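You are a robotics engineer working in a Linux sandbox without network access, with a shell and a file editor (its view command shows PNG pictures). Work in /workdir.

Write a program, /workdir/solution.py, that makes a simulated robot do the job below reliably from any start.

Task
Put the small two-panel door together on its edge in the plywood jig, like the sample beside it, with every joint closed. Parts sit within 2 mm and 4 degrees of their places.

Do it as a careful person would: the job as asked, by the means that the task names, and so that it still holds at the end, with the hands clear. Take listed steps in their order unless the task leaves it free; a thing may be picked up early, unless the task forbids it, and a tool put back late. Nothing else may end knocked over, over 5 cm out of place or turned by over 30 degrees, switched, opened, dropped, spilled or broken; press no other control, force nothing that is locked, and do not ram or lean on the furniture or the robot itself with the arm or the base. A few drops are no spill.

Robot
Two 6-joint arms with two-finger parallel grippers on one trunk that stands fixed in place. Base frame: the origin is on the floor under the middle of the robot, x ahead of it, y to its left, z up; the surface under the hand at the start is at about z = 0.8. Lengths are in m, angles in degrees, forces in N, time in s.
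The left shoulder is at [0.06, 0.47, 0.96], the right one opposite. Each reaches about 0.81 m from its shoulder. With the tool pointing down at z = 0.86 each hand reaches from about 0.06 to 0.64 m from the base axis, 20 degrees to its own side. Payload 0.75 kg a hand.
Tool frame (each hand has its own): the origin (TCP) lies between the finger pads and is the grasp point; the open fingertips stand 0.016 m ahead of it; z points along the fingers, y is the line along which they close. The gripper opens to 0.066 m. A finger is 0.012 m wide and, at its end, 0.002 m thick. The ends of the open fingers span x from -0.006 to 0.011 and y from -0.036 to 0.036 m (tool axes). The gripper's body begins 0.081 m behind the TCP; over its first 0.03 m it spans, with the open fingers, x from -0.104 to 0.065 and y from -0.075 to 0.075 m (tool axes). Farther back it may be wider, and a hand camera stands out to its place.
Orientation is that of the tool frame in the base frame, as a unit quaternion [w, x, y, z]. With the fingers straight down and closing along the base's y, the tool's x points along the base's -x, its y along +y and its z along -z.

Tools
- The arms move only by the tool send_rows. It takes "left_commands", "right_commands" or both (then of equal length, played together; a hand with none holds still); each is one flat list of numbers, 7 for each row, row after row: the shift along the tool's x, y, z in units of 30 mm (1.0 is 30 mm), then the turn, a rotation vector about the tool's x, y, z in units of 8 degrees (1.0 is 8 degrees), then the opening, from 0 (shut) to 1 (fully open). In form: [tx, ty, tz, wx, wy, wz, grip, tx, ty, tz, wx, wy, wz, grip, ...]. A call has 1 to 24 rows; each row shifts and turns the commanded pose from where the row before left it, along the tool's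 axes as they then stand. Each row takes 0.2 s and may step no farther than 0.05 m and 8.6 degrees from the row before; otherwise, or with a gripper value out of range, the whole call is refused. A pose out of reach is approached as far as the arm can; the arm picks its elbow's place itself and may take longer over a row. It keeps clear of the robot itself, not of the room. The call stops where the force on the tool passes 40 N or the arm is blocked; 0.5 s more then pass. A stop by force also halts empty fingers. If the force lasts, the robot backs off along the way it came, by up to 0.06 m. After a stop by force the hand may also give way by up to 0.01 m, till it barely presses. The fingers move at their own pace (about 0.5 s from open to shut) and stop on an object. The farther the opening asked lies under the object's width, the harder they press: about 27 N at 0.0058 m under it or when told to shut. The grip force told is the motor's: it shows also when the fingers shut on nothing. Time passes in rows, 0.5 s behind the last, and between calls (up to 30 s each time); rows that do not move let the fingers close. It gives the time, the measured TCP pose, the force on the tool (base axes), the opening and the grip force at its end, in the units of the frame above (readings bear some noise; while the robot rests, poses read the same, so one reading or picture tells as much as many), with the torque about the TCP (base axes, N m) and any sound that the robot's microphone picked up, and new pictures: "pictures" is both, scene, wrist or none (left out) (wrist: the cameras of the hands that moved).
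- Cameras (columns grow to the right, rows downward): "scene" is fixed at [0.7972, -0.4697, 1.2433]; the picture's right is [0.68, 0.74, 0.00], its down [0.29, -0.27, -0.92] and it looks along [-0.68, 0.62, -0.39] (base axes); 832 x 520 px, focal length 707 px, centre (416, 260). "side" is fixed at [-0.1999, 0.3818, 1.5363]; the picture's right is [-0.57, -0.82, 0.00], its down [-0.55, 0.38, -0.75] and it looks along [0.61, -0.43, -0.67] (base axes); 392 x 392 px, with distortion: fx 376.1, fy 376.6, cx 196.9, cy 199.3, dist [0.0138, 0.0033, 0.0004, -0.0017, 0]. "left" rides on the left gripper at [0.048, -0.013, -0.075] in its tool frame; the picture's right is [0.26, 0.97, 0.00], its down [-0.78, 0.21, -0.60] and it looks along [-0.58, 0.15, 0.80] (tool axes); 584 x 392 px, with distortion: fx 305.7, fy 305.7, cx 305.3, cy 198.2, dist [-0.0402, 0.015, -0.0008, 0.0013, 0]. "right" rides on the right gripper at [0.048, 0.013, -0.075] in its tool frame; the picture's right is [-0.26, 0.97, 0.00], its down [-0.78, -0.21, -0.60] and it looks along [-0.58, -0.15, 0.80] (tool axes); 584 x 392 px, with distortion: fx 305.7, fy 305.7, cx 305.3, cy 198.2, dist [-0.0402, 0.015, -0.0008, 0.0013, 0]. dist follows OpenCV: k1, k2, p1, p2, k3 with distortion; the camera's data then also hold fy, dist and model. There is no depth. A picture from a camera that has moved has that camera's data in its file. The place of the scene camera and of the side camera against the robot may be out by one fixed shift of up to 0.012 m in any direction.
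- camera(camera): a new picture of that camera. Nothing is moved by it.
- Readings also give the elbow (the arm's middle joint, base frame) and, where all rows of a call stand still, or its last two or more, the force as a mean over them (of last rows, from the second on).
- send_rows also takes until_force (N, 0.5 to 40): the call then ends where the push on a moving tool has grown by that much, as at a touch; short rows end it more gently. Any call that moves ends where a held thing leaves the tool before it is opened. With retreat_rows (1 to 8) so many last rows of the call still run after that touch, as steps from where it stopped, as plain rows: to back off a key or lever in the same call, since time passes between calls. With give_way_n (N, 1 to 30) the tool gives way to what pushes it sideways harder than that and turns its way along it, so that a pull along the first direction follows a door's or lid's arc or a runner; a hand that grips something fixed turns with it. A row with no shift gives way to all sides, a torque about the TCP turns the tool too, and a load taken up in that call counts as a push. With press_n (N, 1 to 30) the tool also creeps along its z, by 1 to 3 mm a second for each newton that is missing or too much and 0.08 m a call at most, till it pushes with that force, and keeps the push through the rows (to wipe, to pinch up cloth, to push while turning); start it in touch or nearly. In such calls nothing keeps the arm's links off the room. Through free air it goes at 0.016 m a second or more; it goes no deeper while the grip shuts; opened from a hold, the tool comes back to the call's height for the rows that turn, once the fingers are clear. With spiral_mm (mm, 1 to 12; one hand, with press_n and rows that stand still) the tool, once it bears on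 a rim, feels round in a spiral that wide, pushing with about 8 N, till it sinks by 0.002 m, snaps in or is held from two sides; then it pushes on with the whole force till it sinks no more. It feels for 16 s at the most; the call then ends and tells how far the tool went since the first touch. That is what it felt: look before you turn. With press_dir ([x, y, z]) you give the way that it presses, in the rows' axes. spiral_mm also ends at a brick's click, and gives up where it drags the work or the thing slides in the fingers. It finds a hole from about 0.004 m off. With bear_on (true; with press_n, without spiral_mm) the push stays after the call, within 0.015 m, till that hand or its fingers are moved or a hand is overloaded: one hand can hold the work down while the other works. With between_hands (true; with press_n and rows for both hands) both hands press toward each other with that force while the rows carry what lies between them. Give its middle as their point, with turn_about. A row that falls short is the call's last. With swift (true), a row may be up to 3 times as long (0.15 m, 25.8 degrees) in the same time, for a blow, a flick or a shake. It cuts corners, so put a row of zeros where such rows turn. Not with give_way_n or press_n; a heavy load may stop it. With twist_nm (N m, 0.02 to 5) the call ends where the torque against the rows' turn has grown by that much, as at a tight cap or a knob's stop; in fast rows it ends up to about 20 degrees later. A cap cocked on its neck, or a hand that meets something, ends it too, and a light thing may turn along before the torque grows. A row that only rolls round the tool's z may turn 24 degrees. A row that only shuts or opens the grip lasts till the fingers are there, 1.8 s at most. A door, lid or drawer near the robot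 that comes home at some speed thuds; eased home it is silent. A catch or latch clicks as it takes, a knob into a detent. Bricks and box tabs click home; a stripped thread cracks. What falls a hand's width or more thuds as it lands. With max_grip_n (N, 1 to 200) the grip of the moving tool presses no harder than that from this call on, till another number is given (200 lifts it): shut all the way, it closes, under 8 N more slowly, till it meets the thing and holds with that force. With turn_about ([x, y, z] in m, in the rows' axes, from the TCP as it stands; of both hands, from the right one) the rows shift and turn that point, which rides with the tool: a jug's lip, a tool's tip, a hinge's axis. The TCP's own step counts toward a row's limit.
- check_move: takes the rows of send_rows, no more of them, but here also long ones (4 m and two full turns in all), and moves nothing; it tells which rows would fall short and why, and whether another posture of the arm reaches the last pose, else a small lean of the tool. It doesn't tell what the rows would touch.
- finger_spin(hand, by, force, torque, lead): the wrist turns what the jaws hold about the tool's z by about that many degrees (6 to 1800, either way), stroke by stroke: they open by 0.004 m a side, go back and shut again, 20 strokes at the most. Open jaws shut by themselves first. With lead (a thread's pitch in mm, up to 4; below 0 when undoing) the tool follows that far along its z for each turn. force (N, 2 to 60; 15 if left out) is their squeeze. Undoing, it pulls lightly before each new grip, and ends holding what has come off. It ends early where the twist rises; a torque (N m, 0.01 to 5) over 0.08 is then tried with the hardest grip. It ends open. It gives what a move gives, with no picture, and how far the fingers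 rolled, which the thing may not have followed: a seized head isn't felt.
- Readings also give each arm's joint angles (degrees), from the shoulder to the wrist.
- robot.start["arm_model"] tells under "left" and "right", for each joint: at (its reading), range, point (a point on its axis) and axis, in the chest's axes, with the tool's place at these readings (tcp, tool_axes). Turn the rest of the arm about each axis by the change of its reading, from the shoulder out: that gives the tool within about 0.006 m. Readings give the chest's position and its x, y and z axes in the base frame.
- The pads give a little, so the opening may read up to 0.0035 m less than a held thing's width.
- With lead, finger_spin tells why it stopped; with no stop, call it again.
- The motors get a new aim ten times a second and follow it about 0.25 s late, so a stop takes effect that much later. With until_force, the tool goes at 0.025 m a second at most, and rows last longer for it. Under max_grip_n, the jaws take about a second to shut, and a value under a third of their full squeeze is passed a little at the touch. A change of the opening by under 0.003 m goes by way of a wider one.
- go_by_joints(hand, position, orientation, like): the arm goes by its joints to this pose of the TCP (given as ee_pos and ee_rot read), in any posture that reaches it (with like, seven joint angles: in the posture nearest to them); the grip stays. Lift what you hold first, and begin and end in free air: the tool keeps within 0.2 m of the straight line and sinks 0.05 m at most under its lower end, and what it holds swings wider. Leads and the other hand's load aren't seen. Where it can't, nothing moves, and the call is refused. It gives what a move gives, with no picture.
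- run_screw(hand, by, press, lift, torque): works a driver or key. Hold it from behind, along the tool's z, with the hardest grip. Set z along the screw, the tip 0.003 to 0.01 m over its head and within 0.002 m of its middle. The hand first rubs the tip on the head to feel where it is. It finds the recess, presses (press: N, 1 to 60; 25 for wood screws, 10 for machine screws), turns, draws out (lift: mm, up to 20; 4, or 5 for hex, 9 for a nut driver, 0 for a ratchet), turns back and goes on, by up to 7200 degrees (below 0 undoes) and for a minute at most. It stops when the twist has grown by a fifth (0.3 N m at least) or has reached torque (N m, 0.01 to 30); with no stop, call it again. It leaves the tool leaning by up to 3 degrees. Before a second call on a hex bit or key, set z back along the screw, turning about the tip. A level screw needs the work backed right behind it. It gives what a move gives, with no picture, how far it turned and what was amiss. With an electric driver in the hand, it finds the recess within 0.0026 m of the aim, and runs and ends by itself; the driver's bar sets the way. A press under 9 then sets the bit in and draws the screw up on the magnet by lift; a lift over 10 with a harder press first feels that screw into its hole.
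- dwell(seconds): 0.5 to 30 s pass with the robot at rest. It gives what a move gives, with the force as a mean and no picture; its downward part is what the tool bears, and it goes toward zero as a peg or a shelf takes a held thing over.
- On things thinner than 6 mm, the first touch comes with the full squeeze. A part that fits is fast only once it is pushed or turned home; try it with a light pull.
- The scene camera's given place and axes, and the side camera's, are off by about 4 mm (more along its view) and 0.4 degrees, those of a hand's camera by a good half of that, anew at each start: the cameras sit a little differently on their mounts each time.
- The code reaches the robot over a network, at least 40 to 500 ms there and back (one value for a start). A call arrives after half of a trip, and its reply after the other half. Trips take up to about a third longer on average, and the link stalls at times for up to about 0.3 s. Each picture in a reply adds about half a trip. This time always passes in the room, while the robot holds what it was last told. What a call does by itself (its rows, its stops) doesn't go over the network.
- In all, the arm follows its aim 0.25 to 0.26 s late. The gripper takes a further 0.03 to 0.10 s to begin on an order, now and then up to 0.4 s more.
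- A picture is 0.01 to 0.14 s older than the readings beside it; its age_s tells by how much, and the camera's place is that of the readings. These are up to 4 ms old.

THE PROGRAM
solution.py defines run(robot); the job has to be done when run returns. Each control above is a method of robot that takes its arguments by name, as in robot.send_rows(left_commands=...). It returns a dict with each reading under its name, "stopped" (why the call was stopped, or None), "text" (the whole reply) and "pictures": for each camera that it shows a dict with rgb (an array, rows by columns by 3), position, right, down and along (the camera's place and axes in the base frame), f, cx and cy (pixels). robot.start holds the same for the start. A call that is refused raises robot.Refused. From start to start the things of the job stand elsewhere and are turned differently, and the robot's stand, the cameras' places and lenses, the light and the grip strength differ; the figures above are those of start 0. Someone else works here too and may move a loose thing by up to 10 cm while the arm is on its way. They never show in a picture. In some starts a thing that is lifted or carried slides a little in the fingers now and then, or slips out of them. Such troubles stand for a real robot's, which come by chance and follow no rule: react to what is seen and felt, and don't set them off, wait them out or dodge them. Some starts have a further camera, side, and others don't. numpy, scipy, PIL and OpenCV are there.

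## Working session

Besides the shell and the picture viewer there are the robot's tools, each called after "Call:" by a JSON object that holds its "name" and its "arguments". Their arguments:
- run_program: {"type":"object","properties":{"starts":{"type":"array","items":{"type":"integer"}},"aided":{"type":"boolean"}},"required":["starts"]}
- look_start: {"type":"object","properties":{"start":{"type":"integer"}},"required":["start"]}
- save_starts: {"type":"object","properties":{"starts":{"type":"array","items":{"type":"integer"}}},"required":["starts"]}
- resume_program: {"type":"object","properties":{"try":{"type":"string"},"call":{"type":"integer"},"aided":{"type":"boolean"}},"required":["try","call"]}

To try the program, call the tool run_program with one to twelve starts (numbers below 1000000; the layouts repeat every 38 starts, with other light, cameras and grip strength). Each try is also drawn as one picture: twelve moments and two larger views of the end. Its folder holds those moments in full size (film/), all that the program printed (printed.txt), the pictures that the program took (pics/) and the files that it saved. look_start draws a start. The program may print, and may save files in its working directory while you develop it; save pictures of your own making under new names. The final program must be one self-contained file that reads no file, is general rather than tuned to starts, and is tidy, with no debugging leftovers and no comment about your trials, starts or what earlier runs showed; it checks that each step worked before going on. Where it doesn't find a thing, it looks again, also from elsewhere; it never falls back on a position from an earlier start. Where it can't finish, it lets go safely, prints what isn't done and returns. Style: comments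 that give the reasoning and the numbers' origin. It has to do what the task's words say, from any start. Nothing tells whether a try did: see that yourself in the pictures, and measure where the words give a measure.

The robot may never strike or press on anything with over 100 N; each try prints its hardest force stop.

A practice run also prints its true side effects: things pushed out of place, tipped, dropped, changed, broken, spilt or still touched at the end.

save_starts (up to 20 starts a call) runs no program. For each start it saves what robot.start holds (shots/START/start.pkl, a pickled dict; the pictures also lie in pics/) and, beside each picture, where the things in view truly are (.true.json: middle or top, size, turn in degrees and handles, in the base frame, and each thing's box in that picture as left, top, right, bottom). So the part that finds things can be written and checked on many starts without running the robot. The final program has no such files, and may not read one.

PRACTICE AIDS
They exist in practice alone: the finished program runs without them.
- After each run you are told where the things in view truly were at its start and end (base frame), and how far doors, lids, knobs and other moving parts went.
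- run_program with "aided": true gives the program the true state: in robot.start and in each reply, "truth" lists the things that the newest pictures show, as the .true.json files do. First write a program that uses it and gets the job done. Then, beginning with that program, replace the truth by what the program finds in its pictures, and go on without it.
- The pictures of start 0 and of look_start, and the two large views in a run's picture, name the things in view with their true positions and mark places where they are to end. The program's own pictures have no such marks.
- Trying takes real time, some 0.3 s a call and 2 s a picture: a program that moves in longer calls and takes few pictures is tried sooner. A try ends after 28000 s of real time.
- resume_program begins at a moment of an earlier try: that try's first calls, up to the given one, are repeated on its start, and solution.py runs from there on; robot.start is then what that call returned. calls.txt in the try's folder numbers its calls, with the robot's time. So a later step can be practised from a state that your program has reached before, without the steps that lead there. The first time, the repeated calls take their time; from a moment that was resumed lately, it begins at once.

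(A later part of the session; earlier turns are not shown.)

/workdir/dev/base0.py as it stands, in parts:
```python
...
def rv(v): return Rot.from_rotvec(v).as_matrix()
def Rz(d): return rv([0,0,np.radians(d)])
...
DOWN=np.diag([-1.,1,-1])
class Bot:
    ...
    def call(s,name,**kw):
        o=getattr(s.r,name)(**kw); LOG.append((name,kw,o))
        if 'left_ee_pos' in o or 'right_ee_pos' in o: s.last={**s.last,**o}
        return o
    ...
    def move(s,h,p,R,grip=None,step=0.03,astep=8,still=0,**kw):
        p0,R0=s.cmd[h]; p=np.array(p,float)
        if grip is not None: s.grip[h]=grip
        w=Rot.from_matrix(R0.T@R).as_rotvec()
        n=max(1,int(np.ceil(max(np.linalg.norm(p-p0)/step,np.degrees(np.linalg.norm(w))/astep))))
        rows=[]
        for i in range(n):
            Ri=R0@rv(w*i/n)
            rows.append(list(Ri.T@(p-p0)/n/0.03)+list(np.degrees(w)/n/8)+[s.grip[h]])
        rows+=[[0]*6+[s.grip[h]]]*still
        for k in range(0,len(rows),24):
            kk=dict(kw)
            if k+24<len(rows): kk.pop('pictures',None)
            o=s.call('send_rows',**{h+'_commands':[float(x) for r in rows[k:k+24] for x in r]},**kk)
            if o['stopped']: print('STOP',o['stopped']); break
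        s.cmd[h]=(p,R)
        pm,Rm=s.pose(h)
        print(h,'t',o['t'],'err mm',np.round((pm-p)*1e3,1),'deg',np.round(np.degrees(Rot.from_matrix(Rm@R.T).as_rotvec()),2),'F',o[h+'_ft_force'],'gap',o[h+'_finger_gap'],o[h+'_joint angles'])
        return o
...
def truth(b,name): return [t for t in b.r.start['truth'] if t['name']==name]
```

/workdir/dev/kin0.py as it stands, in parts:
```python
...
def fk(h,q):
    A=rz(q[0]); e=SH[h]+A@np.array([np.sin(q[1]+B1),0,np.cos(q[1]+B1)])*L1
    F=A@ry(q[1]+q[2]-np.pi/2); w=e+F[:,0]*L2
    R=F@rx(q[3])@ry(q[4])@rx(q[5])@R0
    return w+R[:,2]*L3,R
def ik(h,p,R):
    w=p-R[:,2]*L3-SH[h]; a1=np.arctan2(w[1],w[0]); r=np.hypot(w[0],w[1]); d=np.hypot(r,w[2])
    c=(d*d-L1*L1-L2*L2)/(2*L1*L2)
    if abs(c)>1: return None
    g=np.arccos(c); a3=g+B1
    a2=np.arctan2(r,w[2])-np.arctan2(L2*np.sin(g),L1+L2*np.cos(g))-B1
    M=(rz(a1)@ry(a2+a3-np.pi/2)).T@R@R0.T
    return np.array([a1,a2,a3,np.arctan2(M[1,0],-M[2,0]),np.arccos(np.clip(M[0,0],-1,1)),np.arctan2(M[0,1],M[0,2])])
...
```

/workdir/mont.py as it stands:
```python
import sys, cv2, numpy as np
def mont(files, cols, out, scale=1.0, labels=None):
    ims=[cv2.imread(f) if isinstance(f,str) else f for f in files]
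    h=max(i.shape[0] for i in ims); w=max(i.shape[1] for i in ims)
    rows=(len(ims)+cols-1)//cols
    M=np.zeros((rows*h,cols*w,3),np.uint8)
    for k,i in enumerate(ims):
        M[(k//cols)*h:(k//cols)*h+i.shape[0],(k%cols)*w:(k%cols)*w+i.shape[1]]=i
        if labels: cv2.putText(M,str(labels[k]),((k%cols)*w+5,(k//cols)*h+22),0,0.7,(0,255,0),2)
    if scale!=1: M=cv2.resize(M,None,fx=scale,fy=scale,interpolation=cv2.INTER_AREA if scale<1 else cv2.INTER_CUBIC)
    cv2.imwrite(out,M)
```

```bash
cd /workdir/dev
python3 -c "
from kin0 import *
np.set_printoptions(linewidth=200,suppress=True,precision=4)
c=pickle.load(open('../shots/0/start.pkl','rb'))['pictures']['scene']
def bp(u,v,z):
    u=u/3+260; v=v/3+160
    d=c['along']+c['right']*(u-c['cx'])/c['f']+c['down']*(v-c['cy'])/c['f']; return c['position']+d*(z-c['position'][2])/d[2]
print('stile',[bp(*p,0.835) for p in [(410,603),(443,617),(863,398),(835,387)]],bp(443,697,0.8))
print('jig bottom',[bp(*p,0.8) for p in [(1218,632),(707,1000),(548,893)]])
for z in (0.824,0.828,0.832): print('jig top',z,[bp(*p,z) for p in [(1224,583),(707,928),(548,830),(1073,520),(1104,555),(1145,573)]])
print('prack bottom',[bp(*p,0.8) for p in [(912,455),(1112,528),(1255,440)]])
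for z in (0.828,0.832): print('prack top',z,[bp(*p,z) for p in [(915,388),(1113,460),(1263,378)]])
print('rrack',bp(63,915,0.8),[bp(*p,0.828) for p in [(60,857),(213,778),(583,1055),(155,862),(205,837),(222,848),(170,873),(272,957),(342,938),(402,1062),(473,1042)]])
print('sample foot',[bp(*p,0.8) for p in [(1403,603),(1560,482)]],[bp(*p,0.828) for p in [(1410,545),(1569,433)]])
print('platform',[bp(*p,z) for z in (0.85,0.87,0.89) for p in [(1080,148),(0,575)]])
"
```

```text
stile [array([ 0.2896, -0.0319,  0.835 ]), array([ 0.305 , -0.0294,  0.835 ]), array([0.2953, 0.2283, 0.835 ]), array([0.2799, 0.2281, 0.835 ])] [ 0.3041 -0.0288  0.8   ]
jig bottom [array([0.4746, 0.2226, 0.8   ]), array([ 0.4768, -0.0778,  0.8   ]), array([ 0.4094, -0.0783,  0.8   ])]
jig top 0.824 [array([0.4757, 0.2187, 0.824 ]), array([ 0.4737, -0.076 ,  0.824 ]), array([ 0.4086, -0.078 ,  0.824 ]), array([0.4091, 0.2189, 0.824 ]), array([0.433 , 0.2035, 0.824 ]), array([0.4512, 0.2031, 0.824 ])]
jig top 0.828 [array([0.4788, 0.2121, 0.828 ]), array([ 0.4768, -0.0797,  0.828 ]), array([ 0.4123, -0.0817,  0.828 ]), array([0.4128, 0.2124, 0.828 ]), array([0.4365, 0.1971, 0.828 ]), array([0.4545, 0.1967, 0.828 ])]
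jig top 0.832 [array([0.4818, 0.2055, 0.832 ]), array([ 0.4799, -0.0835,  0.832 ]), array([ 0.416 , -0.0854,  0.832 ]), array([0.4165, 0.2058, 0.832 ]), array([0.4399, 0.1907, 0.832 ]), array([0.4578, 0.1902, 0.832 ])]
prack bottom [array([0.304, 0.257, 0.8  ]), array([0.402 , 0.2645, 0.8   ]), array([0.4016, 0.3852, 0.8   ])]
prack top 0.828 [array([0.2962, 0.2659, 0.828 ]), array([0.3953, 0.2698, 0.828 ]), array([0.3975, 0.3917, 0.828 ])]
prack top 0.832 [array([0.301 , 0.2588, 0.832 ]), array([0.3992, 0.2627, 0.832 ]), array([0.4014, 0.3834, 0.832 ])]
rrack [ 0.3132 -0.1987  0.8   ] [array([ 0.32  , -0.2017,  0.828 ]), array([ 0.3191, -0.1429,  0.828 ]), array([ 0.4885, -0.1434,  0.828 ]), array([ 0.3419, -0.1816,  0.828 ]), array([ 0.3423, -0.163 ,  0.828 ]), array([ 0.3503, -0.1624,  0.828 ]), array([ 0.3493, -0.1812,  0.828 ]), array([ 0.4003, -0.1815,  0.828 ]), array([ 0.4076, -0.1615,  0.828 ]), array([ 0.4572, -0.1813,  0.828 ]), array([ 0.4646, -0.1621,  0.828 ])]
sample foot [array([0.5134, 0.2963, 0.8   ]), array([0.5134, 0.4465, 0.8   ])] [array([0.5132, 0.2921, 0.828 ]), array([0.5153, 0.4375, 0.828 ])]
platform [array([0.1963, 0.5522, 0.85  ]), array([ 0.1936, -0.1443,  0.85  ]), array([0.2268, 0.5002, 0.87  ]), array([ 0.2243, -0.1608,  0.87  ]), array([0.2574, 0.4482, 0.89  ]), array([ 0.255 , -0.1774,  0.89  ])]
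```

```bash
cd /workdir; sed -i "s/        print(h,'t',o\['t'\]/        log(h,'t',o['t']/; s/^LOG=\[\]/LOG=[]\ndef log(*a): print(*a,file=open('log.txt','a'))/" dev/base0.py; cat > solution.py <<'EOF'
import sys; sys.path.insert(0,'/workdir/dev')
from kin0 import *
LIM=np.radians([[-170,170],[-95,66],[18,170],[-165,165],[12,120],[-165,165]])
def run(robot):
    b=Bot(robot); rec=[]; rng=np.random.default_rng(1)
    sd=np.array(truth(b,'sample door')[0]['centre'])
    jig=np.array([sd[0]-0.05,sd[1]-0.3,0.82]); prack=np.array([sd[0]-0.135,sd[1]-0.05,0.87])
    parts=[np.array(t['centre']) for t in robot.start['truth'] if 'rail' in t['name'] or 'stile' in t['name']]
    def ok(h,p,R):
        q=ik(h,p,R)
        if q is None or (q<LIM[:,0]).any() or (q>LIM[:,1]).any(): return None
        pts=np.array([[0,y,0.016] for y in(-.036,.036)]+[[x,y,z] for x in(-.11,.065) for y in(-.075,.075) for z in(-.081,-.15)])@R.T+p
        zmin=np.where((pts[:,1]>sd[1]-0.2)&(pts[:,0]>sd[0]-0.12),1.02,np.where(pts[:,1]>sd[1]-0.18,0.96,np.where(pts[:,0]<0.24,0.93,0.895)))
        return q if (pts[:,2]>zmin).all() else None
    def goq(h,q,**kw):
        q0=ik(h,*b.cmd[h]); n=int(np.ceil(max(np.abs(q-q0).max()/np.radians(5),np.linalg.norm(fk(h,q)[0]-b.cmd[h][0])/0.025)))
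        rows=[]; p0,R0_=b.cmd[h]
        for i in range(1,n+1):
            p,R=fk(h,q0+(q-q0)*i/n); rows.append(list(R0_.T@(p-p0)/0.03)+list(np.degrees(Rot.from_matrix(R0_.T@R).as_rotvec())/8)+[b.grip[h]]); p0,R0_=p,R
        rows+=[[0]*6+[b.grip[h]]]*2
        for k in range(0,len(rows),24):
            o=b.call('send_rows',**{h+'_commands':[float(x) for r in rows[k:k+24] for x in r]},**(kw if k+24>=len(rows) else {}))
        b.cmd[h]=(p0,R0_); rec.append((h,q,o)); log(h,np.degrees(q).round(0),o['stopped'],[k for k in o if 'reach' in k])
    def path_ok(h,q):
        q0=ik(h,*b.cmd[h])
        for t in np.linspace(0.1,1,10):
            if ok(h,*fk(h,q0+(q-q0)*t)) is None: return False
        for t in np.linspace(0,1,10):
            a,c=fk(h,q0+(q-q0)*t)[1],fk(h,q0+(q-q0)*(t+0.02))[1]
            if Rot.from_matrix(a.T@c).magnitude()/0.02>1.6*np.abs(q-q0).max(): return False
        return True
    try:
        b.move('left',[0.3,0.45,1.15],DOWN); b.move('right',[0.3,-0.45,1.1],DOWN)
        for h in('right','left'):
            tg=[jig,jig+[0,.1,0],jig-[0,.1,0]]*2+([p for p in parts] if h=='right' else [prack,prack,prack])
            n=0
            for it in range(40000):
                T=tg[rng.integers(len(tg))]
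                R=rv(np.r_[rng.normal(0,0.5,2),0])@Rz(rng.uniform(-180,180))@DOWN
                d=rng.uniform(0.14,0.33); ray=np.array([-0.33,0,0.94])
                p=T-R@(ray*d+[0.048,0,-0.075]); q=ok(h,p,R)
                if q is None or not path_ok(h,q): continue
                b.grip[h]=1. if n%10!=9 else [0.,0.27,0.53][n//10%3]
                goq(h,q,pictures='wrist'); n+=1
                if n==30: break
            p=b.cmd[h][0]; b.move(h,p+[0,0,0.03],b.cmd[h][1])
            goq(h,ik(h,np.array([0.25,0.5 if h=='left' else -0.5,1.15]),DOWN),pictures='scene')
    finally: pickle.dump((robot.start,rec),open('rec.pkl','wb'))
EOF
```

```text
(no output)
```

Call:
{"name": "run_program", "arguments": {"starts": [1,12,24], "aided": true}}

```text
start 1: the program ran to its end; ended at 395 s after 100 calls; force stops 0; side effects: none; picture: runs/005_start1/film.png
truly, at the start (base frame, m): door stile middle [0.383, -0.073, 0.817], turned -90.0 degrees; end rail middle [0.379, -0.434, 0.809], turned -51.0 degrees; end rail middle [0.471, -0.253, 0.809], turned 106.0 degrees; cross rail middle [0.379, -0.437, 0.827], turned -166.0 degrees; raised panel middle [0.332, 0.17, 0.861], turned -90.0 degrees; raised panel middle [0.388, 0.17, 0.861], turned -90.0 degrees; door stile middle [0.313, -0.05, 0.817], turned -93.0 degrees; sample door middle [0.495, 0.22, 0.897], turned -90.0 degrees
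truly, at the end (base frame, m): door stile middle [0.383, -0.073, 0.817], turned -90.0 degrees; end rail middle [0.379, -0.434, 0.809], turned -51.0 degrees; end rail middle [0.471, -0.253, 0.809], turned 106.0 degrees; cross rail middle [0.379, -0.437, 0.827], turned -166.0 degrees; raised panel middle [0.332, 0.17, 0.861], turned -90.0 degrees; raised panel middle [0.388, 0.17, 0.861], turned -90.0 degrees; door stile middle [0.313, -0.05, 0.817], turned -93.0 degrees

start 12: the program crashed; ended at 441 s after 101 calls; force stops 0; side effects: none; picture: runs/005_start12/film.png
truly, at the start (base frame, m): door stile middle [0.342, 0.007, 0.817], turned -97.0 degrees; end rail middle [0.42, -0.396, 0.809], turned -14.0 degrees; end rail middle [0.376, -0.382, 0.809], turned 156.0 degrees; cross rail middle [0.297, -0.375, 0.809], turned -180.0 degrees; raised panel middle [0.282, 0.22, 0.861], turned -90.0 degrees; raised panel middle [0.338, 0.22, 0.861], turned -90.0 degrees; door stile middle [0.279, 0.008, 0.817], turned -94.0 degrees; sample door middle [0.445, 0.27, 0.897], turned -90.0 degrees
truly, at the end (base frame, m): door stile middle [0.342, 0.007, 0.817], turned -97.0 degrees; end rail middle [0.42, -0.396, 0.809], turned -14.0 degrees; end rail middle [0.376, -0.382, 0.809], turned 156.0 degrees; cross rail middle [0.297, -0.375, 0.809], turned -180.0 degrees; raised panel middle [0.282, 0.22, 0.861], turned -90.0 degrees; raised panel middle [0.338, 0.22, 0.861], turned -90.0 degrees; door stile middle [0.279, 0.008, 0.817], turned -94.0 degrees; sample door middle [0.445, 0.27, 0.897], turned -90.0 degrees; dyed maple slat middle [0.56, -0.545, 0.828], turned -89.0 degrees
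Traceback (most recent call last):
  File "solution.py", line 47, in run
    goq(h,ik(h,np.array([0.25,0.5 if h=='left' else -0.5,1.15]),DOWN),pictures='scene')
    ~~~^^^^^^^^^^^^^^^^^^^^^^^^^^^^^^^^^^^^^^^^^^^^^^^^^^^^^^^^^^^^^^^^^^^^^^^^^^^^^^^^
  File "solution.py", line 22, in goq
    o=b.call('send_rows',**{h+'_commands':[float(x) for r in rows[k:k+24] for x in r]},**(kw if k+24>=len(rows) else {}))
  File "/workdir/dev/base0.py", line 19, in call
    o=getattr(s.r,name)(**kw); LOG.append((name,kw,o))
Refused: row 1 steps farther than a row can; nothing moved

start 24: the program ran to its end; ended at 418 s after 102 calls; force stops 0; side effects: none; picture: runs/005_start24/film.png
truly, at the start (base frame, m): door stile middle [0.341, -0.018, 0.817], turned -94.0 degrees; end rail middle [0.466, -0.251, 0.809], turned -170.0 degrees; end rail middle [0.424, -0.334, 0.809], turned 95.0 degrees; cross rail middle [0.263, -0.35, 0.809], turned 21.0 degrees; raised panel middle [0.282, 0.22, 0.861], turned -90.0 degrees; raised panel middle [0.338, 0.22, 0.861], turned -90.0 degrees; door stile middle [0.239, -0.019, 0.817], turned -91.0 degrees; sample door middle [0.445, 0.27, 0.897], turned -90.0 degrees; paper-wrapped board middle [0.702, 0.062, 0.815], turned -90.0 degrees; small pigeonhole drawer middle [0.75, 0.09, 0.857], turned -178.0 degrees
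truly, at the end (base frame, m): door stile middle [0.341, -0.018, 0.817], turned -94.0 degrees; end rail middle [0.466, -0.251, 0.809], turned -170.0 degrees; end rail middle [0.424, -0.334, 0.809], turned 95.0 degrees; cross rail middle [0.263, -0.35, 0.809], turned 21.0 degrees; raised panel middle [0.282, 0.22, 0.861], turned -90.0 degrees; raised panel middle [0.338, 0.22, 0.861], turned -90.0 degrees; door stile middle [0.239, -0.019, 0.817], turned -91.0 degrees; sample door middle [0.445, 0.27, 0.897], turned -90.0 degrees; dyed maple slat middle [0.559, -0.545, 0.828], turned -90.0 degrees
```

```bash
cd /workdir/dev; cat > vis0.py <<'EOF'
import numpy as np, cv2, pickle
from scipy.spatial.transform import Rotation as Rot
def rot(v): return cv2.Rodrigues(np.asarray(v,float))[0]
def rotvec(R): return Rot.from_matrix(R).as_rotvec()
def pose(R=np.eye(3),p=(0,0,0)):
    T=np.eye(4); T[:3,:3]=R; T[:3,3]=p; return T
def nudge(T,d): return pose(rot(d[3:])@T[:3,:3],T[:3,3]+d[:3])
def diff(A,B): return np.r_[A[:3,3]-B[:3,3],rotvec(A[:3,:3]@B[:3,:3].T)]
def apply(T,X): return X@T[:3,:3].T+T[:3,3]
def box(x,y,z): return np.array([(-v/2,v/2) if np.isscalar(v) else v for v in (x,y,z)],float).T/1000
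class Shape:
    def __init__(s,wood,solids,holes=()):
        s.wood=wood
        cuts=[np.unique(np.round([b[:,k] for b in [*solids,*holes]],7)) for k in range(3)]; s.cuts=cuts
        mid=np.stack(np.meshgrid(*[(c[1:]+c[:-1])/2 for c in cuts],indexing='ij'),-1)
        inside=lambda bs: np.any([((mid>b[0])&(mid<b[1])).all(-1) for b in bs]+[np.zeros(mid.shape[:3],bool)],0)
        full=inside(solids)&~inside(holes)
        todo=full.copy(); boxes=[]
        while todo.any():
            lo=np.argwhere(todo)[0]; hi=lo+1
            for k in range(3):
                for end,step in((hi,1),(lo,-1)):
                    while True:
                        end[k]+=step
                        if lo[k]<0 or hi[k]>full.shape[k] or not full[tuple(map(slice,lo,hi))].all(): end[k]-=step; break
            todo[tuple(map(slice,lo,hi))]=False
            boxes.append([[cuts[k][e[k]] for k in range(3)] for e in(lo,hi)])
        s.boxes=np.array(boxes); s.hull=np.array([s.boxes[:,0].min(0),s.boxes[:,1].max(0)])
        rows=[]; E=np.eye(3); pad=np.pad(full,1); s.edges=[]
        for k in range(3):
            a,b=(k+1)%3,(k+2)%3; g=pad.transpose(a,b,k)
            for i in range(len(cuts[a])):
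                for j in range(len(cuts[b])):
                    quad=g[i:i+2,j:j+2].reshape(4,-1)
                    for c in range(4):
                        run=np.flatnonzero(np.diff((quad[c]&(quad.sum(0)==1)).astype(int)))
                        for m,n in run.reshape(-1,2):
                            lo,hi=cuts[k][m],cuts[k][n]; cnt=int((hi-lo)/0.0015)
                            for idx in range(cnt):
                                X=E[a]*cuts[a][i]+E[b]*cuts[b][j]+E[k]*(lo+(hi-lo)*(idx+.5)/cnt)
                                rows.append([*X,*E[k],*E[a]*(1-2*(c//2)),*E[b]*(1-2*(c%2)),len(s.edges),idx-cnt//2,(hi-lo)*min(idx+.5,cnt-idx-.5)/cnt])
                            s.edges.append((a,i,b,j))
        rows=np.array(rows)
        s.X,s.t,s.n1,s.n2=np.split(rows[:,:12],4,1); s.edge,s.idx=rows[:,12:14].T.astype(int); s.end=rows[:,14]
def hits(o,d,boxes):
    """entry parameter of rays o+t d into boxes (inf when missed)"""
    inv=1/np.where(d==0,1e-12,d)[:,None]
    a=(boxes[:,0]-o)*inv; b=(boxes[:,1]-o)*inv
    near=np.minimum(a,b).max(-1); far=np.maximum(a,b).min(-1)
    return np.where((near<far)&(far>0),near,np.inf).min(-1)
def cast(eye,d,things):
    best=np.full(len(d),np.inf); who=np.full(len(d),-1)
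    for n,(sh,T) in enumerate(things):
        o=(eye-T[:3,3])@T[:3,:3]; dl=d@T[:3,:3]
        k=np.flatnonzero(hits(o,dl,sh.hull[None])<best)
        t=hits(o,dl[k],sh.boxes); m=t<best[k]; best[k[m]]=t[m]; who[k[m]]=n
    return best,who
class View:
    def __init__(s,pic,hand=False):
        s.rgb=pic['rgb']; s.h,s.w=s.rgb.shape[:2]
        s.f=np.array([pic['f'],pic.get('fy',pic['f'])]); s.c=np.array([pic['cx'],pic['cy']])-0.5
        s.dist=np.array(pic.get('dist',np.zeros(5)),float)
        U,_,V=np.linalg.svd(np.array([pic['right'],pic['down'],pic['along']]).T)
        s.T=pose(U@V,pic['position']); s.T0=s.T.copy()
        im=cv2.GaussianBlur(s.rgb.astype(np.float32),(0,0),0.7)
        mix=np.float32([[1/3,1/3,1/3],[1,0,-1],[-.5,1,-.5]])
        s.im=im@mix.T
        lum=cv2.GaussianBlur(s.im[...,0],(0,0),1.5)+25
        gx,gy=[cv2.Sobel(s.im,cv2.CV_32F,*k,scale=1/8)/lum[...,None] for k in((1,0),(0,1))]
        a,b,c=(gx*gx).sum(-1),(gy*gy).sum(-1),(gx*gy).sum(-1)
        ang=0.5*np.arctan2(2*c,a-b); mag=np.sqrt((a+b)/2+np.hypot((a-b)/2,c))
        e=cv2.Canny(np.int16(mag*np.cos(ang)*2000),np.int16(mag*np.sin(ang)*2000),60,120,L2gradient=True)>0
        s.hidden=np.zeros((s.h,s.w),bool)
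        if hand:
            dark=(im.max(-1)<90)&(im.max(-1)-im.min(-1)<6+0.22*im.max(-1))
            dark=cv2.morphologyEx(dark.astype(np.uint8),cv2.MORPH_OPEN,np.ones((7,7)))
            s.hidden=cv2.dilate(dark,np.ones((9,9)))>0
        e&=~s.hidden; s.e=e
        s.dt=np.stack([cv2.distanceTransform(np.uint8(~(e&(np.cos(2*(ang-k*np.pi/12))>np.cos(np.radians(30))))),cv2.DIST_L2,3) for k in range(12)])
    def project(s,X):
        Y=(X-s.T[:3,3])@s.T[:3,:3]; z=np.maximum(Y[...,2:],1e-3); x=np.clip(Y[...,:2]/z,-1.6,1.6)
        k1,k2,p1,p2,_=s.dist; r=(x*x).sum(-1,keepdims=True)
        x=x*(1+k1*r+k2*r*r+2*(x*[p2,p1]).sum(-1,keepdims=True))+r*[p2,p1]
        return x*s.f+s.c
    def rays(s,u):
        K=np.array([[s.f[0],0,s.c[0]],[0,s.f[1],s.c[1]],[0,0,1]])
        x=cv2.undistortPoints(np.array(u,float).reshape(-1,1,2),K,s.dist)[:,0]
        return np.c_[x,np.ones(len(x))]@s.T[:3,:3].T
    def jac(s,X):
        return np.stack([s.project(X+e)-s.project(X-e) for e in np.eye(3)*1e-5],-1)/2e-5
    def sees(s,u):
        ok=(u>3).all(-1)&(u[...,0]<s.w-4)&(u[...,1]<s.h-4); k=np.where(ok[...,None],u+.5,0).astype(int)
        return ok&~s.hidden[k[...,1],k[...,0]]
def samples(v,sh,T,things,gap=4,mask=True):
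    eye=v.T[:3,3]; R=T[:3,:3]; X=apply(T,sh.X); d=eye-X; r=np.linalg.norm(d,axis=1)
    c1,c2=((sh.n1@R.T)*d).sum(1)/r,((sh.n2@R.T)*d).sum(1)/r
    k=np.flatnonzero(((c1>0.02)|(c2>0.02))&(d@v.T[:3,2]<-0.03))
    u=v.project(X[k]); t=v.project(X[k]+sh.t[k]@R.T*1e-3)-u; px=np.linalg.norm(t,axis=1)+1e-9
    ok=(sh.idx[k]%np.maximum(1,np.round(gap/(1.5*px))).astype(int)==0)&(sh.end[k]*1e3*px>2)
    if mask: ok&=v.sees(u)
    k,u,t=k[ok],u[ok],t[ok]/px[ok,None]
    ok=cast(eye,X[k]+(sh.n1+sh.n2)[k]@R.T*2e-4-eye,things)[0]>1
    return k[ok],u[ok],t[ok][:,::-1]*[1,-1]
def peaks(v,u,n,W):
    s=np.arange(-W-2,W+2.1,0.5); t=n[:,::-1]*[1,-1]
    P=0
    for a in(-1.2,0,1.2):
        g=np.float32(u[:,None]+a*t[:,None]+s[:,None]*n[:,None]); P=P+cv2.remap(v.im,g[...,0],g[...,1],cv2.INTER_LINEAR,borderMode=cv2.BORDER_REPLICATE)/3
    m=np.linalg.norm(P[:,3:]-P[:,:-3],axis=-1)/1.5; lum=(P[:,3:,0]+P[:,:-3,0])/2+25; s=(s[3:]+s[:-3])/2
    a,b,c=m[:,:-2],m[:,1:-1],m[:,2:]; rel=b/lum[:,1:-1]
    sc=((b>=a)&(b>c))*np.minimum(rel,0.12)*np.exp(-0.5*(s[1:-1]/W*1.3)**2)*(rel>0.025)
    j=sc.argmax(1); i=np.arange(len(u)); a,b,c=a[i,j],b[i,j],c[i,j]
    return s[1:-1][j]+0.25*(a-c)/np.minimum(a-2*b+c,-1e-6),np.where(sc[i,j]>0,rel[i,j],0)
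def draw(v,things,scale=2,color=(0,255,0)):
    im=cv2.resize(v.rgb[...,::-1],None,fx=scale,fy=scale,interpolation=cv2.INTER_CUBIC)
    for sh,T in things:
        for p in samples(v,sh,T,things,3)[1]: cv2.circle(im,tuple(np.round(((p+.5)*scale-.5)*8).astype(int)),5,color,-1,cv2.LINE_AA,3)
    return im
EOF
cat > shapes0.py <<'EOF'
from vis0 import *
def make(gw=7,gd=8.5):
  return dict(
  stile=Shape('maple',[box(260,18,35)],[box(242,gw,(17.5-gd,17.5))]+[box(x,gw,(-2.5,17.5)) for x in((-121,-103.5),17.5,(103.5,121))]),
  end=Shape('maple',[box(35,18,100),box(17,6,138)],[box((9,17.5),gw,100)]),
  cross=Shape('maple',[box(34,18,100),box(17,6,138)],[box((8.6,17),gw,100),box((-17,-8.6),gw,100)]),
  panel=Shape('walnut',[box(93,6,115),box(70,13,92)]),
  jig=Shape('ply',[box(296,66,(0,24))],[box(264,21,(8,24))]),
  prack=Shape('ply',[box(122,98,(0,33))],[box(97,y,(4,33)) for y in((-36,-20),(20,36))]),
  rrack=Shape('ply',[box(170,60,(0,26))],[box((x-4,x+4),19,(4,26)) for x in(-57,0,57)]),
  sample=Shape('maple',[box(260,18,170)],[box(x,y,100) for x in((-95,-17),(17,95)) for y in((-9,-3),(3,9))]),
  )
def Rz(d): return rot([0,0,np.radians(d)])
def truth_pose(t):
    R=Rz(t['yaw'])@rot([np.radians(t['tilt']),0,0]); return pose(R,t['centre'])
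def world(truth,S):
    W={}
    for i,t in enumerate(truth):
        k={'door stile':'stile','end rail':'end','cross rail':'cross','raised panel':'panel','sample door':'sample'}.get(t['name'])
        if k: W[k+str(i)]=[k,truth_pose(t)]
        if k=='sample': x,y,_=t['centre']
    W['jig']=['jig',pose(Rz(90),[x-.05,y-.3,.8])]; W['prack']=['prack',pose(Rz(90),[x-.135,y-.05,.8])]; W['rrack']=['rrack',pose(Rz(0),[x-.09,y-.54,.8])]
    return W
EOF
python3 -c "
from shapes0 import *
import time,sys; sys.path.insert(0,'..'); from mont import mont
S=make(); print({k:(len(s.boxes),len(s.X)) for k,s in S.items()})
ims=[]
for s in (1,24):
    st,rec=pickle.load(open(f'../runs/005_start{s}/rec.pkl','rb'))
    W=world(st['truth'],S); th=[(S[k],T) for k,T in W.values()]
    t=time.time(); v=View(rec[-1][2]['pictures']['scene']); print(time.time()-t)
    ims.append(draw(v,th)[400:,200:1500])
mont(ims,1,'../v/a.png')
ims=[]
for i in (0,9,19,29,35,45):
    v=View(rec[i][2]['pictures'][rec[i][0]],True); im=v.rgb[...,::-1].copy(); im[v.e]=(0,255,0); im[v.hidden,0]=120; ims.append(im)
mont(ims,3,'../v/b.png')
"
```

```text
{'stile': (7, 1174), 'end': (4, 706), 'cross': (4, 852), 'panel': (2, 1012), 'jig': (5, 1408), 'prack': (6, 968), 'rrack': (7, 782), 'sample': (6, 2132)}
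0.13741230964660645
0.09559369087219238
```

View /workdir/v/a.png

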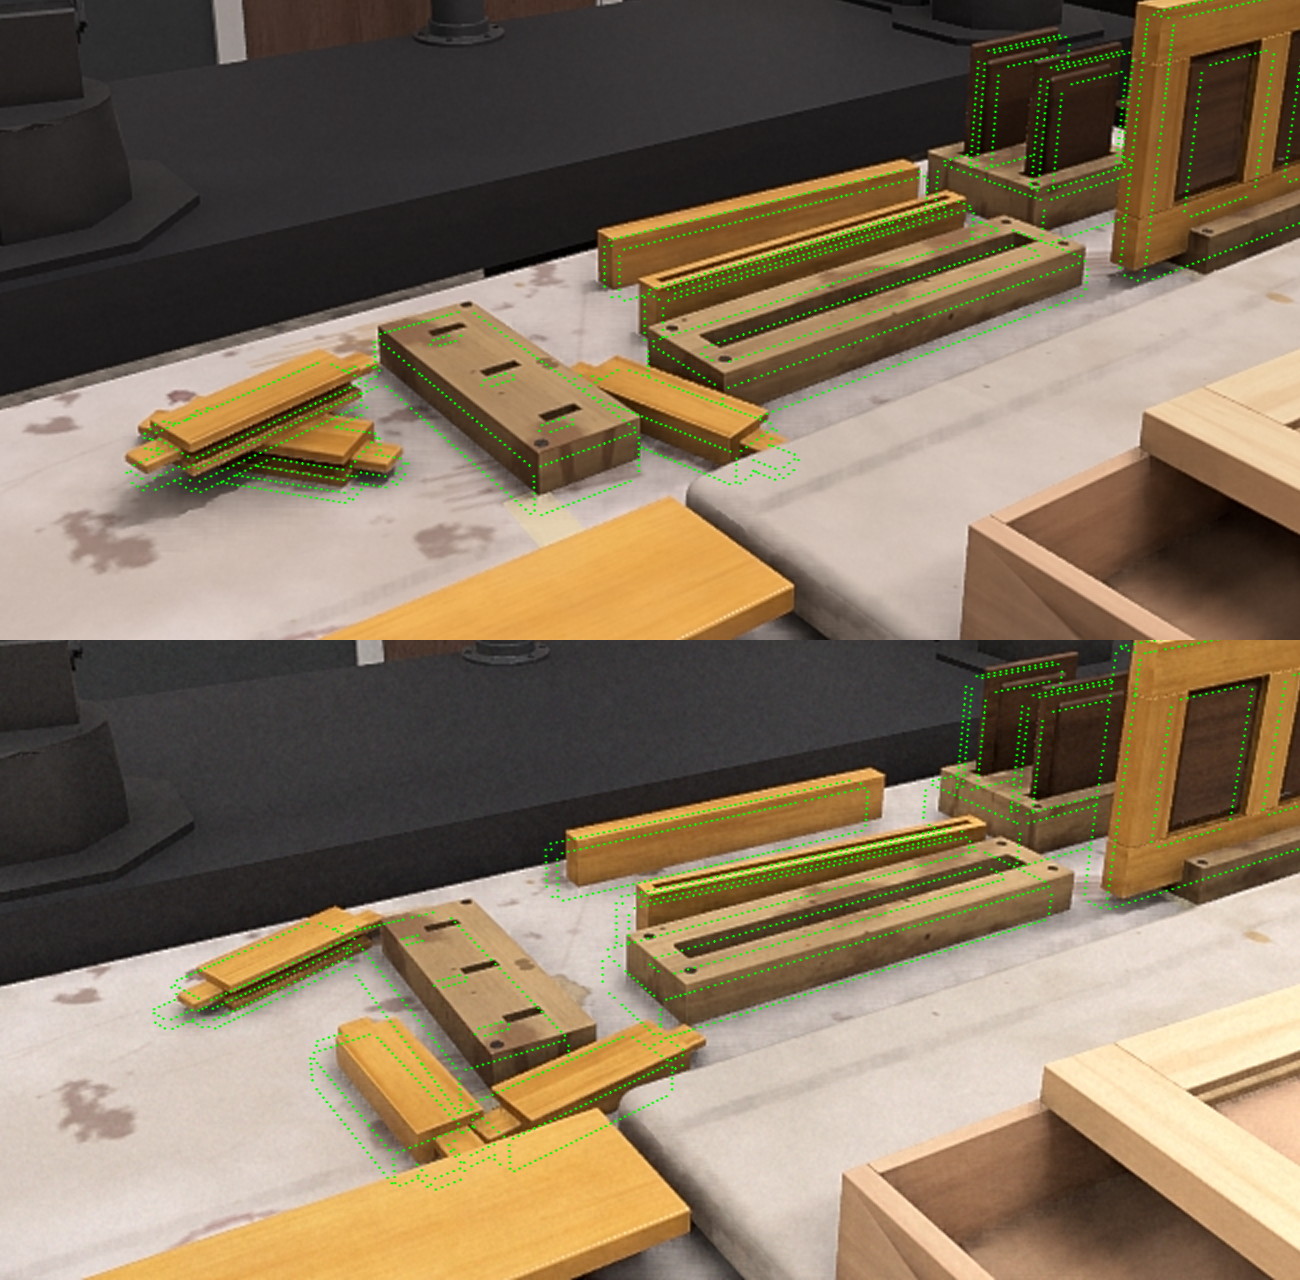

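View /workdir/v/b.png

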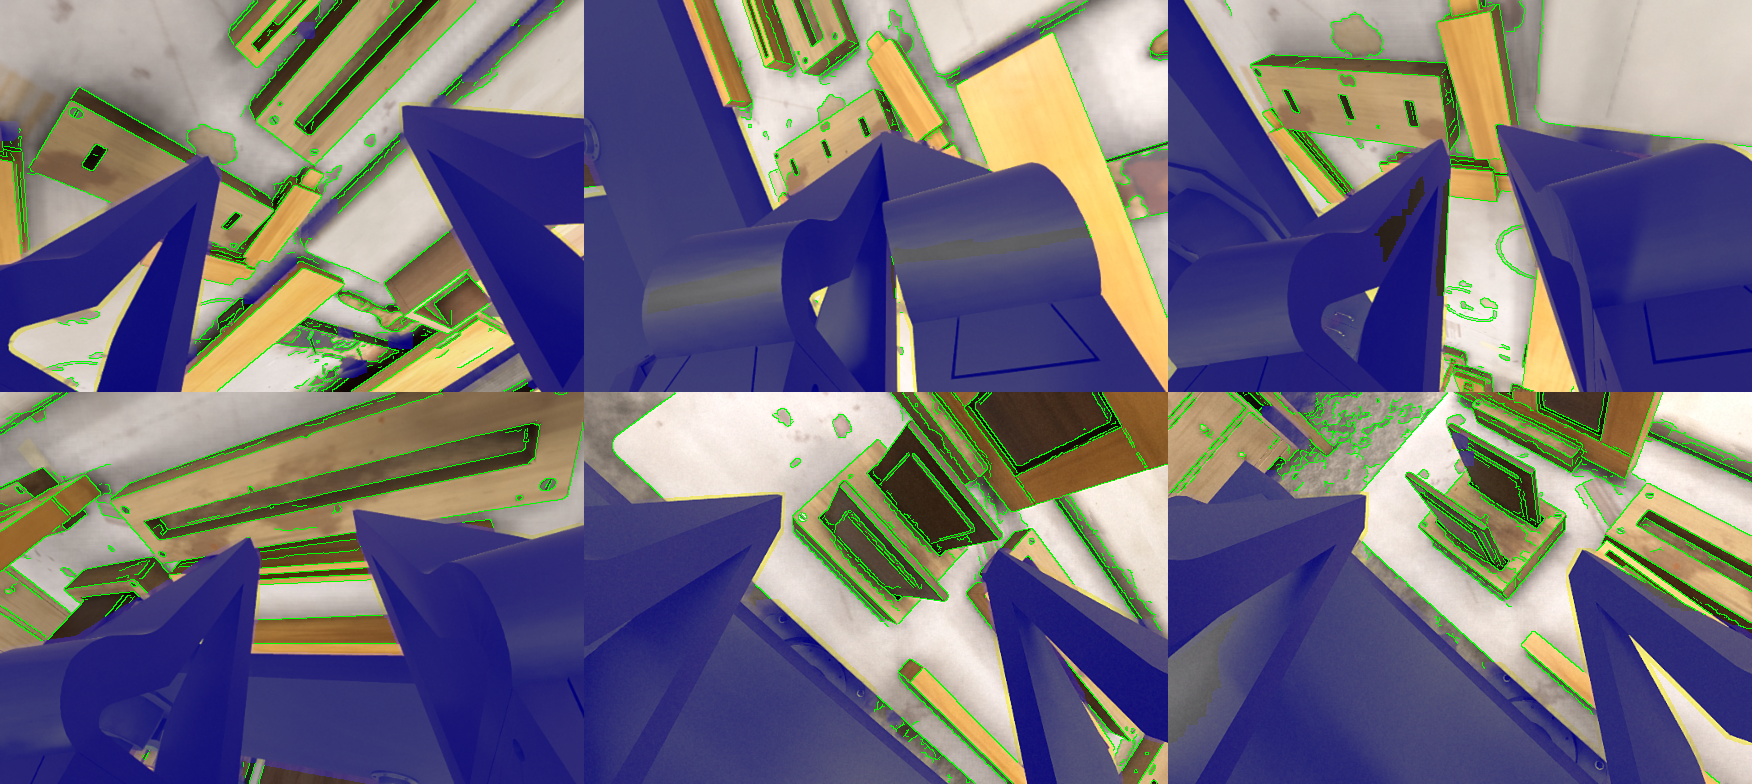

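```bash
cd /workdir/dev; cat > ba.py <<'EOF'
from shapes0 import *
import sys; sys.path.insert(0,'..'); from mont import mont
np.set_printoptions(linewidth=200,suppress=True,precision=2)
rng=np.random.default_rng(0)
def skewJ(X,o):
    r=X-o; J=np.zeros((len(X),3,6)); J[:,:,:3]=np.eye(3)
    J[:,0,4],J[:,0,5],J[:,1,3],J[:,1,5],J[:,2,3],J[:,2,4]=r[:,2],-r[:,1],-r[:,2],r[:,0],r[:,1],-r[:,0]
    return J
def coarse(v,things,sig):
    Xs,us,ns=[],[],[]
    for sh,T in things:
        k,u,n=samples(v,sh,T,things,9,mask=False); Xs.append(apply(T,sh.X[k])); us.append(u); ns.append(n)
    X,u,n=map(np.concatenate,(Xs,us,ns)); ok=(u>-30).all(1)&(u<[v.w+30,v.h+30]).all(1); X,u,n=X[ok],u[ok],n[ok]
    if len(X)<20: return 0
    k=rng.permutation(len(X))[:300]; X,u,n=X[k],u[k],n[k]
    J=-(v.jac(X)@skewJ(X,v.T[:3,3]))*sig; b=np.round(np.arctan2(n[:,1],n[:,0])/np.pi*12).astype(int)%12
    def score(Z,s):
        U=u+np.einsum('nij,kj->kni',J,Z); vis=v.sees(U); K=np.where(vis[...,None],U+.5,0).astype(int)
        return np.where(vis,np.exp(-0.5*(v.dt[b,K[...,1],K[...,0]]/s)**2),0.35).sum(1)-0.5*(Z*Z).sum(1)
    Z=rng.normal(size=(1500,6)); sp=0.5
    for s in(6,5,4,3,2.5,2,1.5,1.2,1.2):
        sc=score(Z,s); top=Z[np.argsort(-sc)[:40]]; C=np.cov(top.T)*0.4+1e-5*np.eye(6)
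        Z=np.r_[top,top[rng.integers(40,size=600)]+rng.multivariate_normal(np.zeros(6),C,600)]
    v.T=nudge(v.T,top[0]*sig); return sc.max()/len(X)
def bundle(views,W,S,Wd,free_shape=False,verbose=True):
    names=list(W); things=[(S[k],T) for k,T in W.values()]
    off={}; n=6*len(views)+6*len(names)
    for k,sh in S.items():
        for a in range(3): off[k,a]=n; n+=len(sh.cuts[a])
    Js,rs,ws,vid=[],[],[],[]
    for vi,v in enumerate(views):
        for oi,(sh,T) in enumerate(things):
            k,u,nn=samples(v,sh,T,things,5)
            if len(k)==0: continue
            r,st=peaks(v,u,nn,Wd); X=apply(T,sh.X[k]); g=np.einsum('ni,nij->nj',nn,v.jac(X))
            # drop samples with a close parallel neighbour
            d=u[:,None]-u; dn=np.abs((d*nn[:,None]).sum(-1)); near=((dn<min(Wd+1,4))&(np.linalg.norm(d,axis=-1)<5.5)&(np.abs(nn@nn.T)>0.9)&(sh.edge[k][:,None]!=sh.edge[k])).any(1)
            J=np.zeros((len(k),n),np.float32); J[:,6*vi:6*vi+6]=-np.einsum('nj,njk->nk',g,skewJ(X,v.T[:3,3]))
            o=6*(len(views)+oi); J[:,o:o+6]=np.einsum('nj,njk->nk',g,skewJ(X,T[:3,3]))
            gl=g@T[:3,:3]; E=np.array(sh.edges)[sh.edge[k]]; key=W[names[oi]][0]; O=np.array([off[key,a] for a in range(3)]); I=np.arange(len(k))
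            J[I,O[E[:,0]]+E[:,1]]=gl[I,E[:,0]]; J[I,O[E[:,2]]+E[:,3]]=gl[I,E[:,2]]
            low=np.where(X[:,2]<0.802,0.1,1)
            w=(st>0)*~near*np.minimum(st/0.08,1)*low/(0.09+0.06*np.bincount(sh.edge[k])[sh.edge[k]]/2)
            import scipy.sparse as sp
            Js.append(sp.csr_matrix(J)); rs.append(r); ws.append(w); vid.append(np.full(len(k),vi))
    J=sp.vstack(Js).astype(float); r=np.concatenate(rs); w=np.concatenate(ws); vid=np.concatenate(vid)
    P=np.full(n,1e16 if not free_shape else 1/0.002**2); x0=np.zeros(n)
    for vi,v in enumerate(views): P[6*vi:6*vi+6]=1/np.array([.02]*3+[.1]*3)**2; x0[6*vi:6*vi+6]=diff(v.T0,v.T)
    for oi,nm in enumerate(names):
        o=6*(len(views)+oi); fix=nm in('jig','prack','rrack')
        P[o:o+6]=1/np.array([.01,.01,1e-5,1e-5,1e-5,.05] if fix else [4e-4,4e-4,3e-4,.006,.006,.008])**2
        if nm.startswith('panel'): P[o+3:o+5]=1/.02**2
        if nm.startswith('sample'): P[o:o+6]=1/np.array([2e-4,2e-4,2e-4,.001,.001,.001])**2
        x0[o:o+6]=diff(W0[nm],W[nm][1])
    for k in('jig','prack','rrack'): P[off[k,2]]=1e16
    x=np.zeros(n)
    for it in range(6):
        e=r-J@x; c=max(Wd*(0.8-0.1*it),1.0); ww=w*np.maximum(1-(e/c)**2,0)**2
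        H=(J.T@sp.diags(ww)@J).toarray()+np.diag(P); x=np.linalg.solve(H,J.T@(ww*r)+P*x0)
    e=r-J@x; C=np.linalg.inv(H)
    for vi,v in enumerate(views):
        v.T=nudge(v.T,x[6*vi:6*vi+6]); m=(vid==vi)&(w>0); v.q=np.mean(np.abs(e[m])<0.7) if m.any() else 0; v.n=m.sum(); v.C=C[6*vi:6*vi+6,6*vi:6*vi+6]; v.H=H[6*vi:6*vi+6,6*vi:6*vi+6]
    for oi,nm in enumerate(names): o=6*(len(views)+oi); W[nm][1]=nudge(W[nm][1],x[o:o+6])
    if verbose: print('W',Wd,'inl',np.mean(np.abs(e[w>0])<0.7).round(3),'mad',np.median(np.abs(e[w>0])).round(3))
    if free_shape:
        for k,sh in S.items():
            for a in range(3):
                sl=slice(off[k,a],off[k,a]+len(sh.cuts[a])); ok=np.sqrt(np.diag(C)[sl])<0.0013
                print(k,'xyz'[a],' '.join(f'{c*1e3:.1f}>{(c+d)*1e3:.2f}' if g else f'({c*1e3:.1f})' for c,d,g in zip(sh.cuts[a],x[sl],ok)))
if __name__=='__main__':
    s=sys.argv[1]; S=make()
    st,rec=pickle.load(open(f'../runs/005_start{s}/rec.pkl','rb'))
    W=world(st['truth'],S)
    views=[]
    for h,q,o in rec:
        for c,p in o['pictures'].items():
            v=View(p,c!='scene'); v.o={k:x for k,x in o.items() if k!='pictures'}; v.cam=c; v.qc=q; views.append(v)
    W0={k:x[1].copy() for k,x in W.items()}
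    try:
        Ts,W=pickle.load(open(f'ba{s}.pkl','rb'))[:2]
        for v,T in zip(views,Ts): v.T=T
        first=False
    except FileNotFoundError: first=True
    th=lambda:[(S[k],T) for k,T in W.values()]
    if first:
        for v in views:
            coarse(v,th(),np.array([.008]*3+[.05]*3)*(0.6 if v.cam=='scene' else 1)); coarse(v,th(),np.array([.004]*3+[.02]*3))
        for Wd in(6,4,3): bundle(views,W,S,Wd)
    for rep in range(2):
        for v in views:
            if getattr(v,'q',1)<0.6:
                v.T=v.T0.copy(); coarse(v,th(),np.array([.008]*3+[.05]*3)); coarse(v,th(),np.array([.004]*3+[.02]*3))
        for Wd in(4,3): bundle(views,W,S,Wd)
    print(np.array([v.q for v in views]))
    good=[v for v in views if v.q>0.55]
    pickle.dump(([v.T for v in views],W,[(v.cam,v.o,v.qc,v.T0,v.T,v.H,v.q) for v in views]),open(f'ba{s}.pkl','wb'))
    for k,(_,T) in W.items(): print(k,diff(T,W0[k])*[1e3,1e3,1e3,57.3,57.3,57.3],end='; ')
    print()
    mont([draw(v,th(),1) for v in views[:60:7]],3,'../v/a.png')
    bundle(good,W,S,3,True)
EOF
time python3 ba.py 1
```

```text
W 6 inl 0.604 mad 0.496
W 4 inl 0.663 mad 0.396
W 3 inl 0.67 mad 0.376
W 4 inl 0.701 mad 0.357
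W 3 inl 0.705 mad 0.347
W 4 inl 0.704 mad 0.356
W 3 inl 0.706 mad 0.347
[0.64 0.77 0.77 0.72 0.72 0.69 0.6  0.72 0.87 0.7  0.73 0.7  0.77 0.62 0.92 0.8  0.9  0.74 0.89 0.72 0.86 0.8  0.78 0.77 0.97 0.72 0.74 0.68 0.85 0.86 0.63 0.73 0.8  0.75 0.76 0.63 0.7  0.69 0.61
 0.6  0.8  0.68 0.72 0.64 0.66 0.73 0.59 0.51 0.62 0.7  0.6  0.74 0.67 0.68 0.67 0.67 0.7  0.71 0.54 0.67 0.75 0.63]
stile0 [-0.1  -0.19 -0.76 -0.53  0.25 -0.28]; end1 [ 0.21 -1.65  1.9  -0.39  0.22  0.05]; end2 [-0.28 -0.41 -0.32 -0.36  0.51 -0.26]; cross3 [-0.6  -0.8   1.98 -0.55 -0.18 -0.21]; panel4 [-0.01  0.71 -2.48 -0.27  0.29  0.44]; panel5 [ 1.4   0.25 -2.43 -0.78 -1.45  0.27]; stile6 [-0.59 -0.2  -0.59 -0.52  0.63 -0.25]; sample7 [ 0.02  0.56 -3.16 -0.23  0.11  0.11]; jig [ 5.03 -0.86  0.02  0.   -0.    0.13]; prack [-0.52 -0.24  0.01  0.    0.   -0.34]; rrack [-0.64  4.65 -0.01  0.   -0.    0.08]; 
W 3 inl 0.908 mad 0.151
stile x -130.0>-130.08 -121.0>-122.21 -103.5>-102.92 -8.8>-9.48 8.8>8.94 103.5>102.52 121.0>121.98 130.0>129.75
stile y -9.0>-8.80 -3.5>-2.99 3.5>3.42 9.0>9.22
stile z -17.5>-17.08 (-2.5) 9.0>9.40 17.5>17.30
end x -17.5>-16.85 -8.5>-8.63 8.5>9.41 9.0>8.03 17.5>17.53
end y -9.0>-8.93 -3.5>-3.61 -3.0>-2.45 3.0>1.61 3.5>3.26 9.0>8.07
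end z -69.0>-68.66 -50.0>-49.79 50.0>49.40 69.0>68.19
cross x -17.0>-16.60 -8.6>-7.06 -8.5>-8.62 8.5>8.79 (8.6) 17.0>16.86
cross y -9.0>-9.18 -3.5>-3.34 -3.0>-2.11 3.0>1.48 3.5>3.29 9.0>7.83
cross z -69.0>-68.08 -50.0>-49.21 50.0>49.90 69.0>68.98
panel x -46.5>-45.84 -35.0>-34.34 35.0>34.37 46.5>45.99
panel y -6.5>-5.54 -3.0>-2.01 3.0>2.97 6.5>6.78
panel z (-57.5) -46.0>-47.72 46.0>43.90 57.5>56.49
jig x -148.0>-147.44 -132.0>-130.96 132.0>130.76 148.0>147.64
jig y -33.0>-33.60 -10.5>-10.08 10.5>10.13 33.0>33.36
jig z 0.0>0.00 (8.0) 24.0>26.61
prack x -61.0>-62.27 -48.5>-48.17 48.5>48.10 61.0>62.32
prack y -49.0>-49.85 -36.0>-35.10 -20.0>-20.87 20.0>20.78 36.0>35.26 49.0>49.79
prack z 0.0>-0.00 (4.0) 33.0>34.99
rrack x -85.0>-84.76 -61.0>-61.94 -53.0>-54.06 -4.0>-3.89 4.0>3.89 53.0>54.08 61.0>62.04 85.0>84.65
rrack y -30.0>-29.67 -9.5>-10.61 9.5>10.56 30.0>29.90
rrack z 0.0>0.00 (4.0) 26.0>22.92
sample x -130.0>-129.39 -95.0>-94.36 -17.0>-17.10 17.0>17.42 95.0>94.86 130.0>129.60
sample y -9.0>-9.22 (-3.0) (3.0) 9.0>8.79
sample z -85.0>-85.59 -50.0>-49.95 50.0>49.26 85.0>84.49
real	0m36.087s
user	0m35.554s
sys	0m1.530s
```

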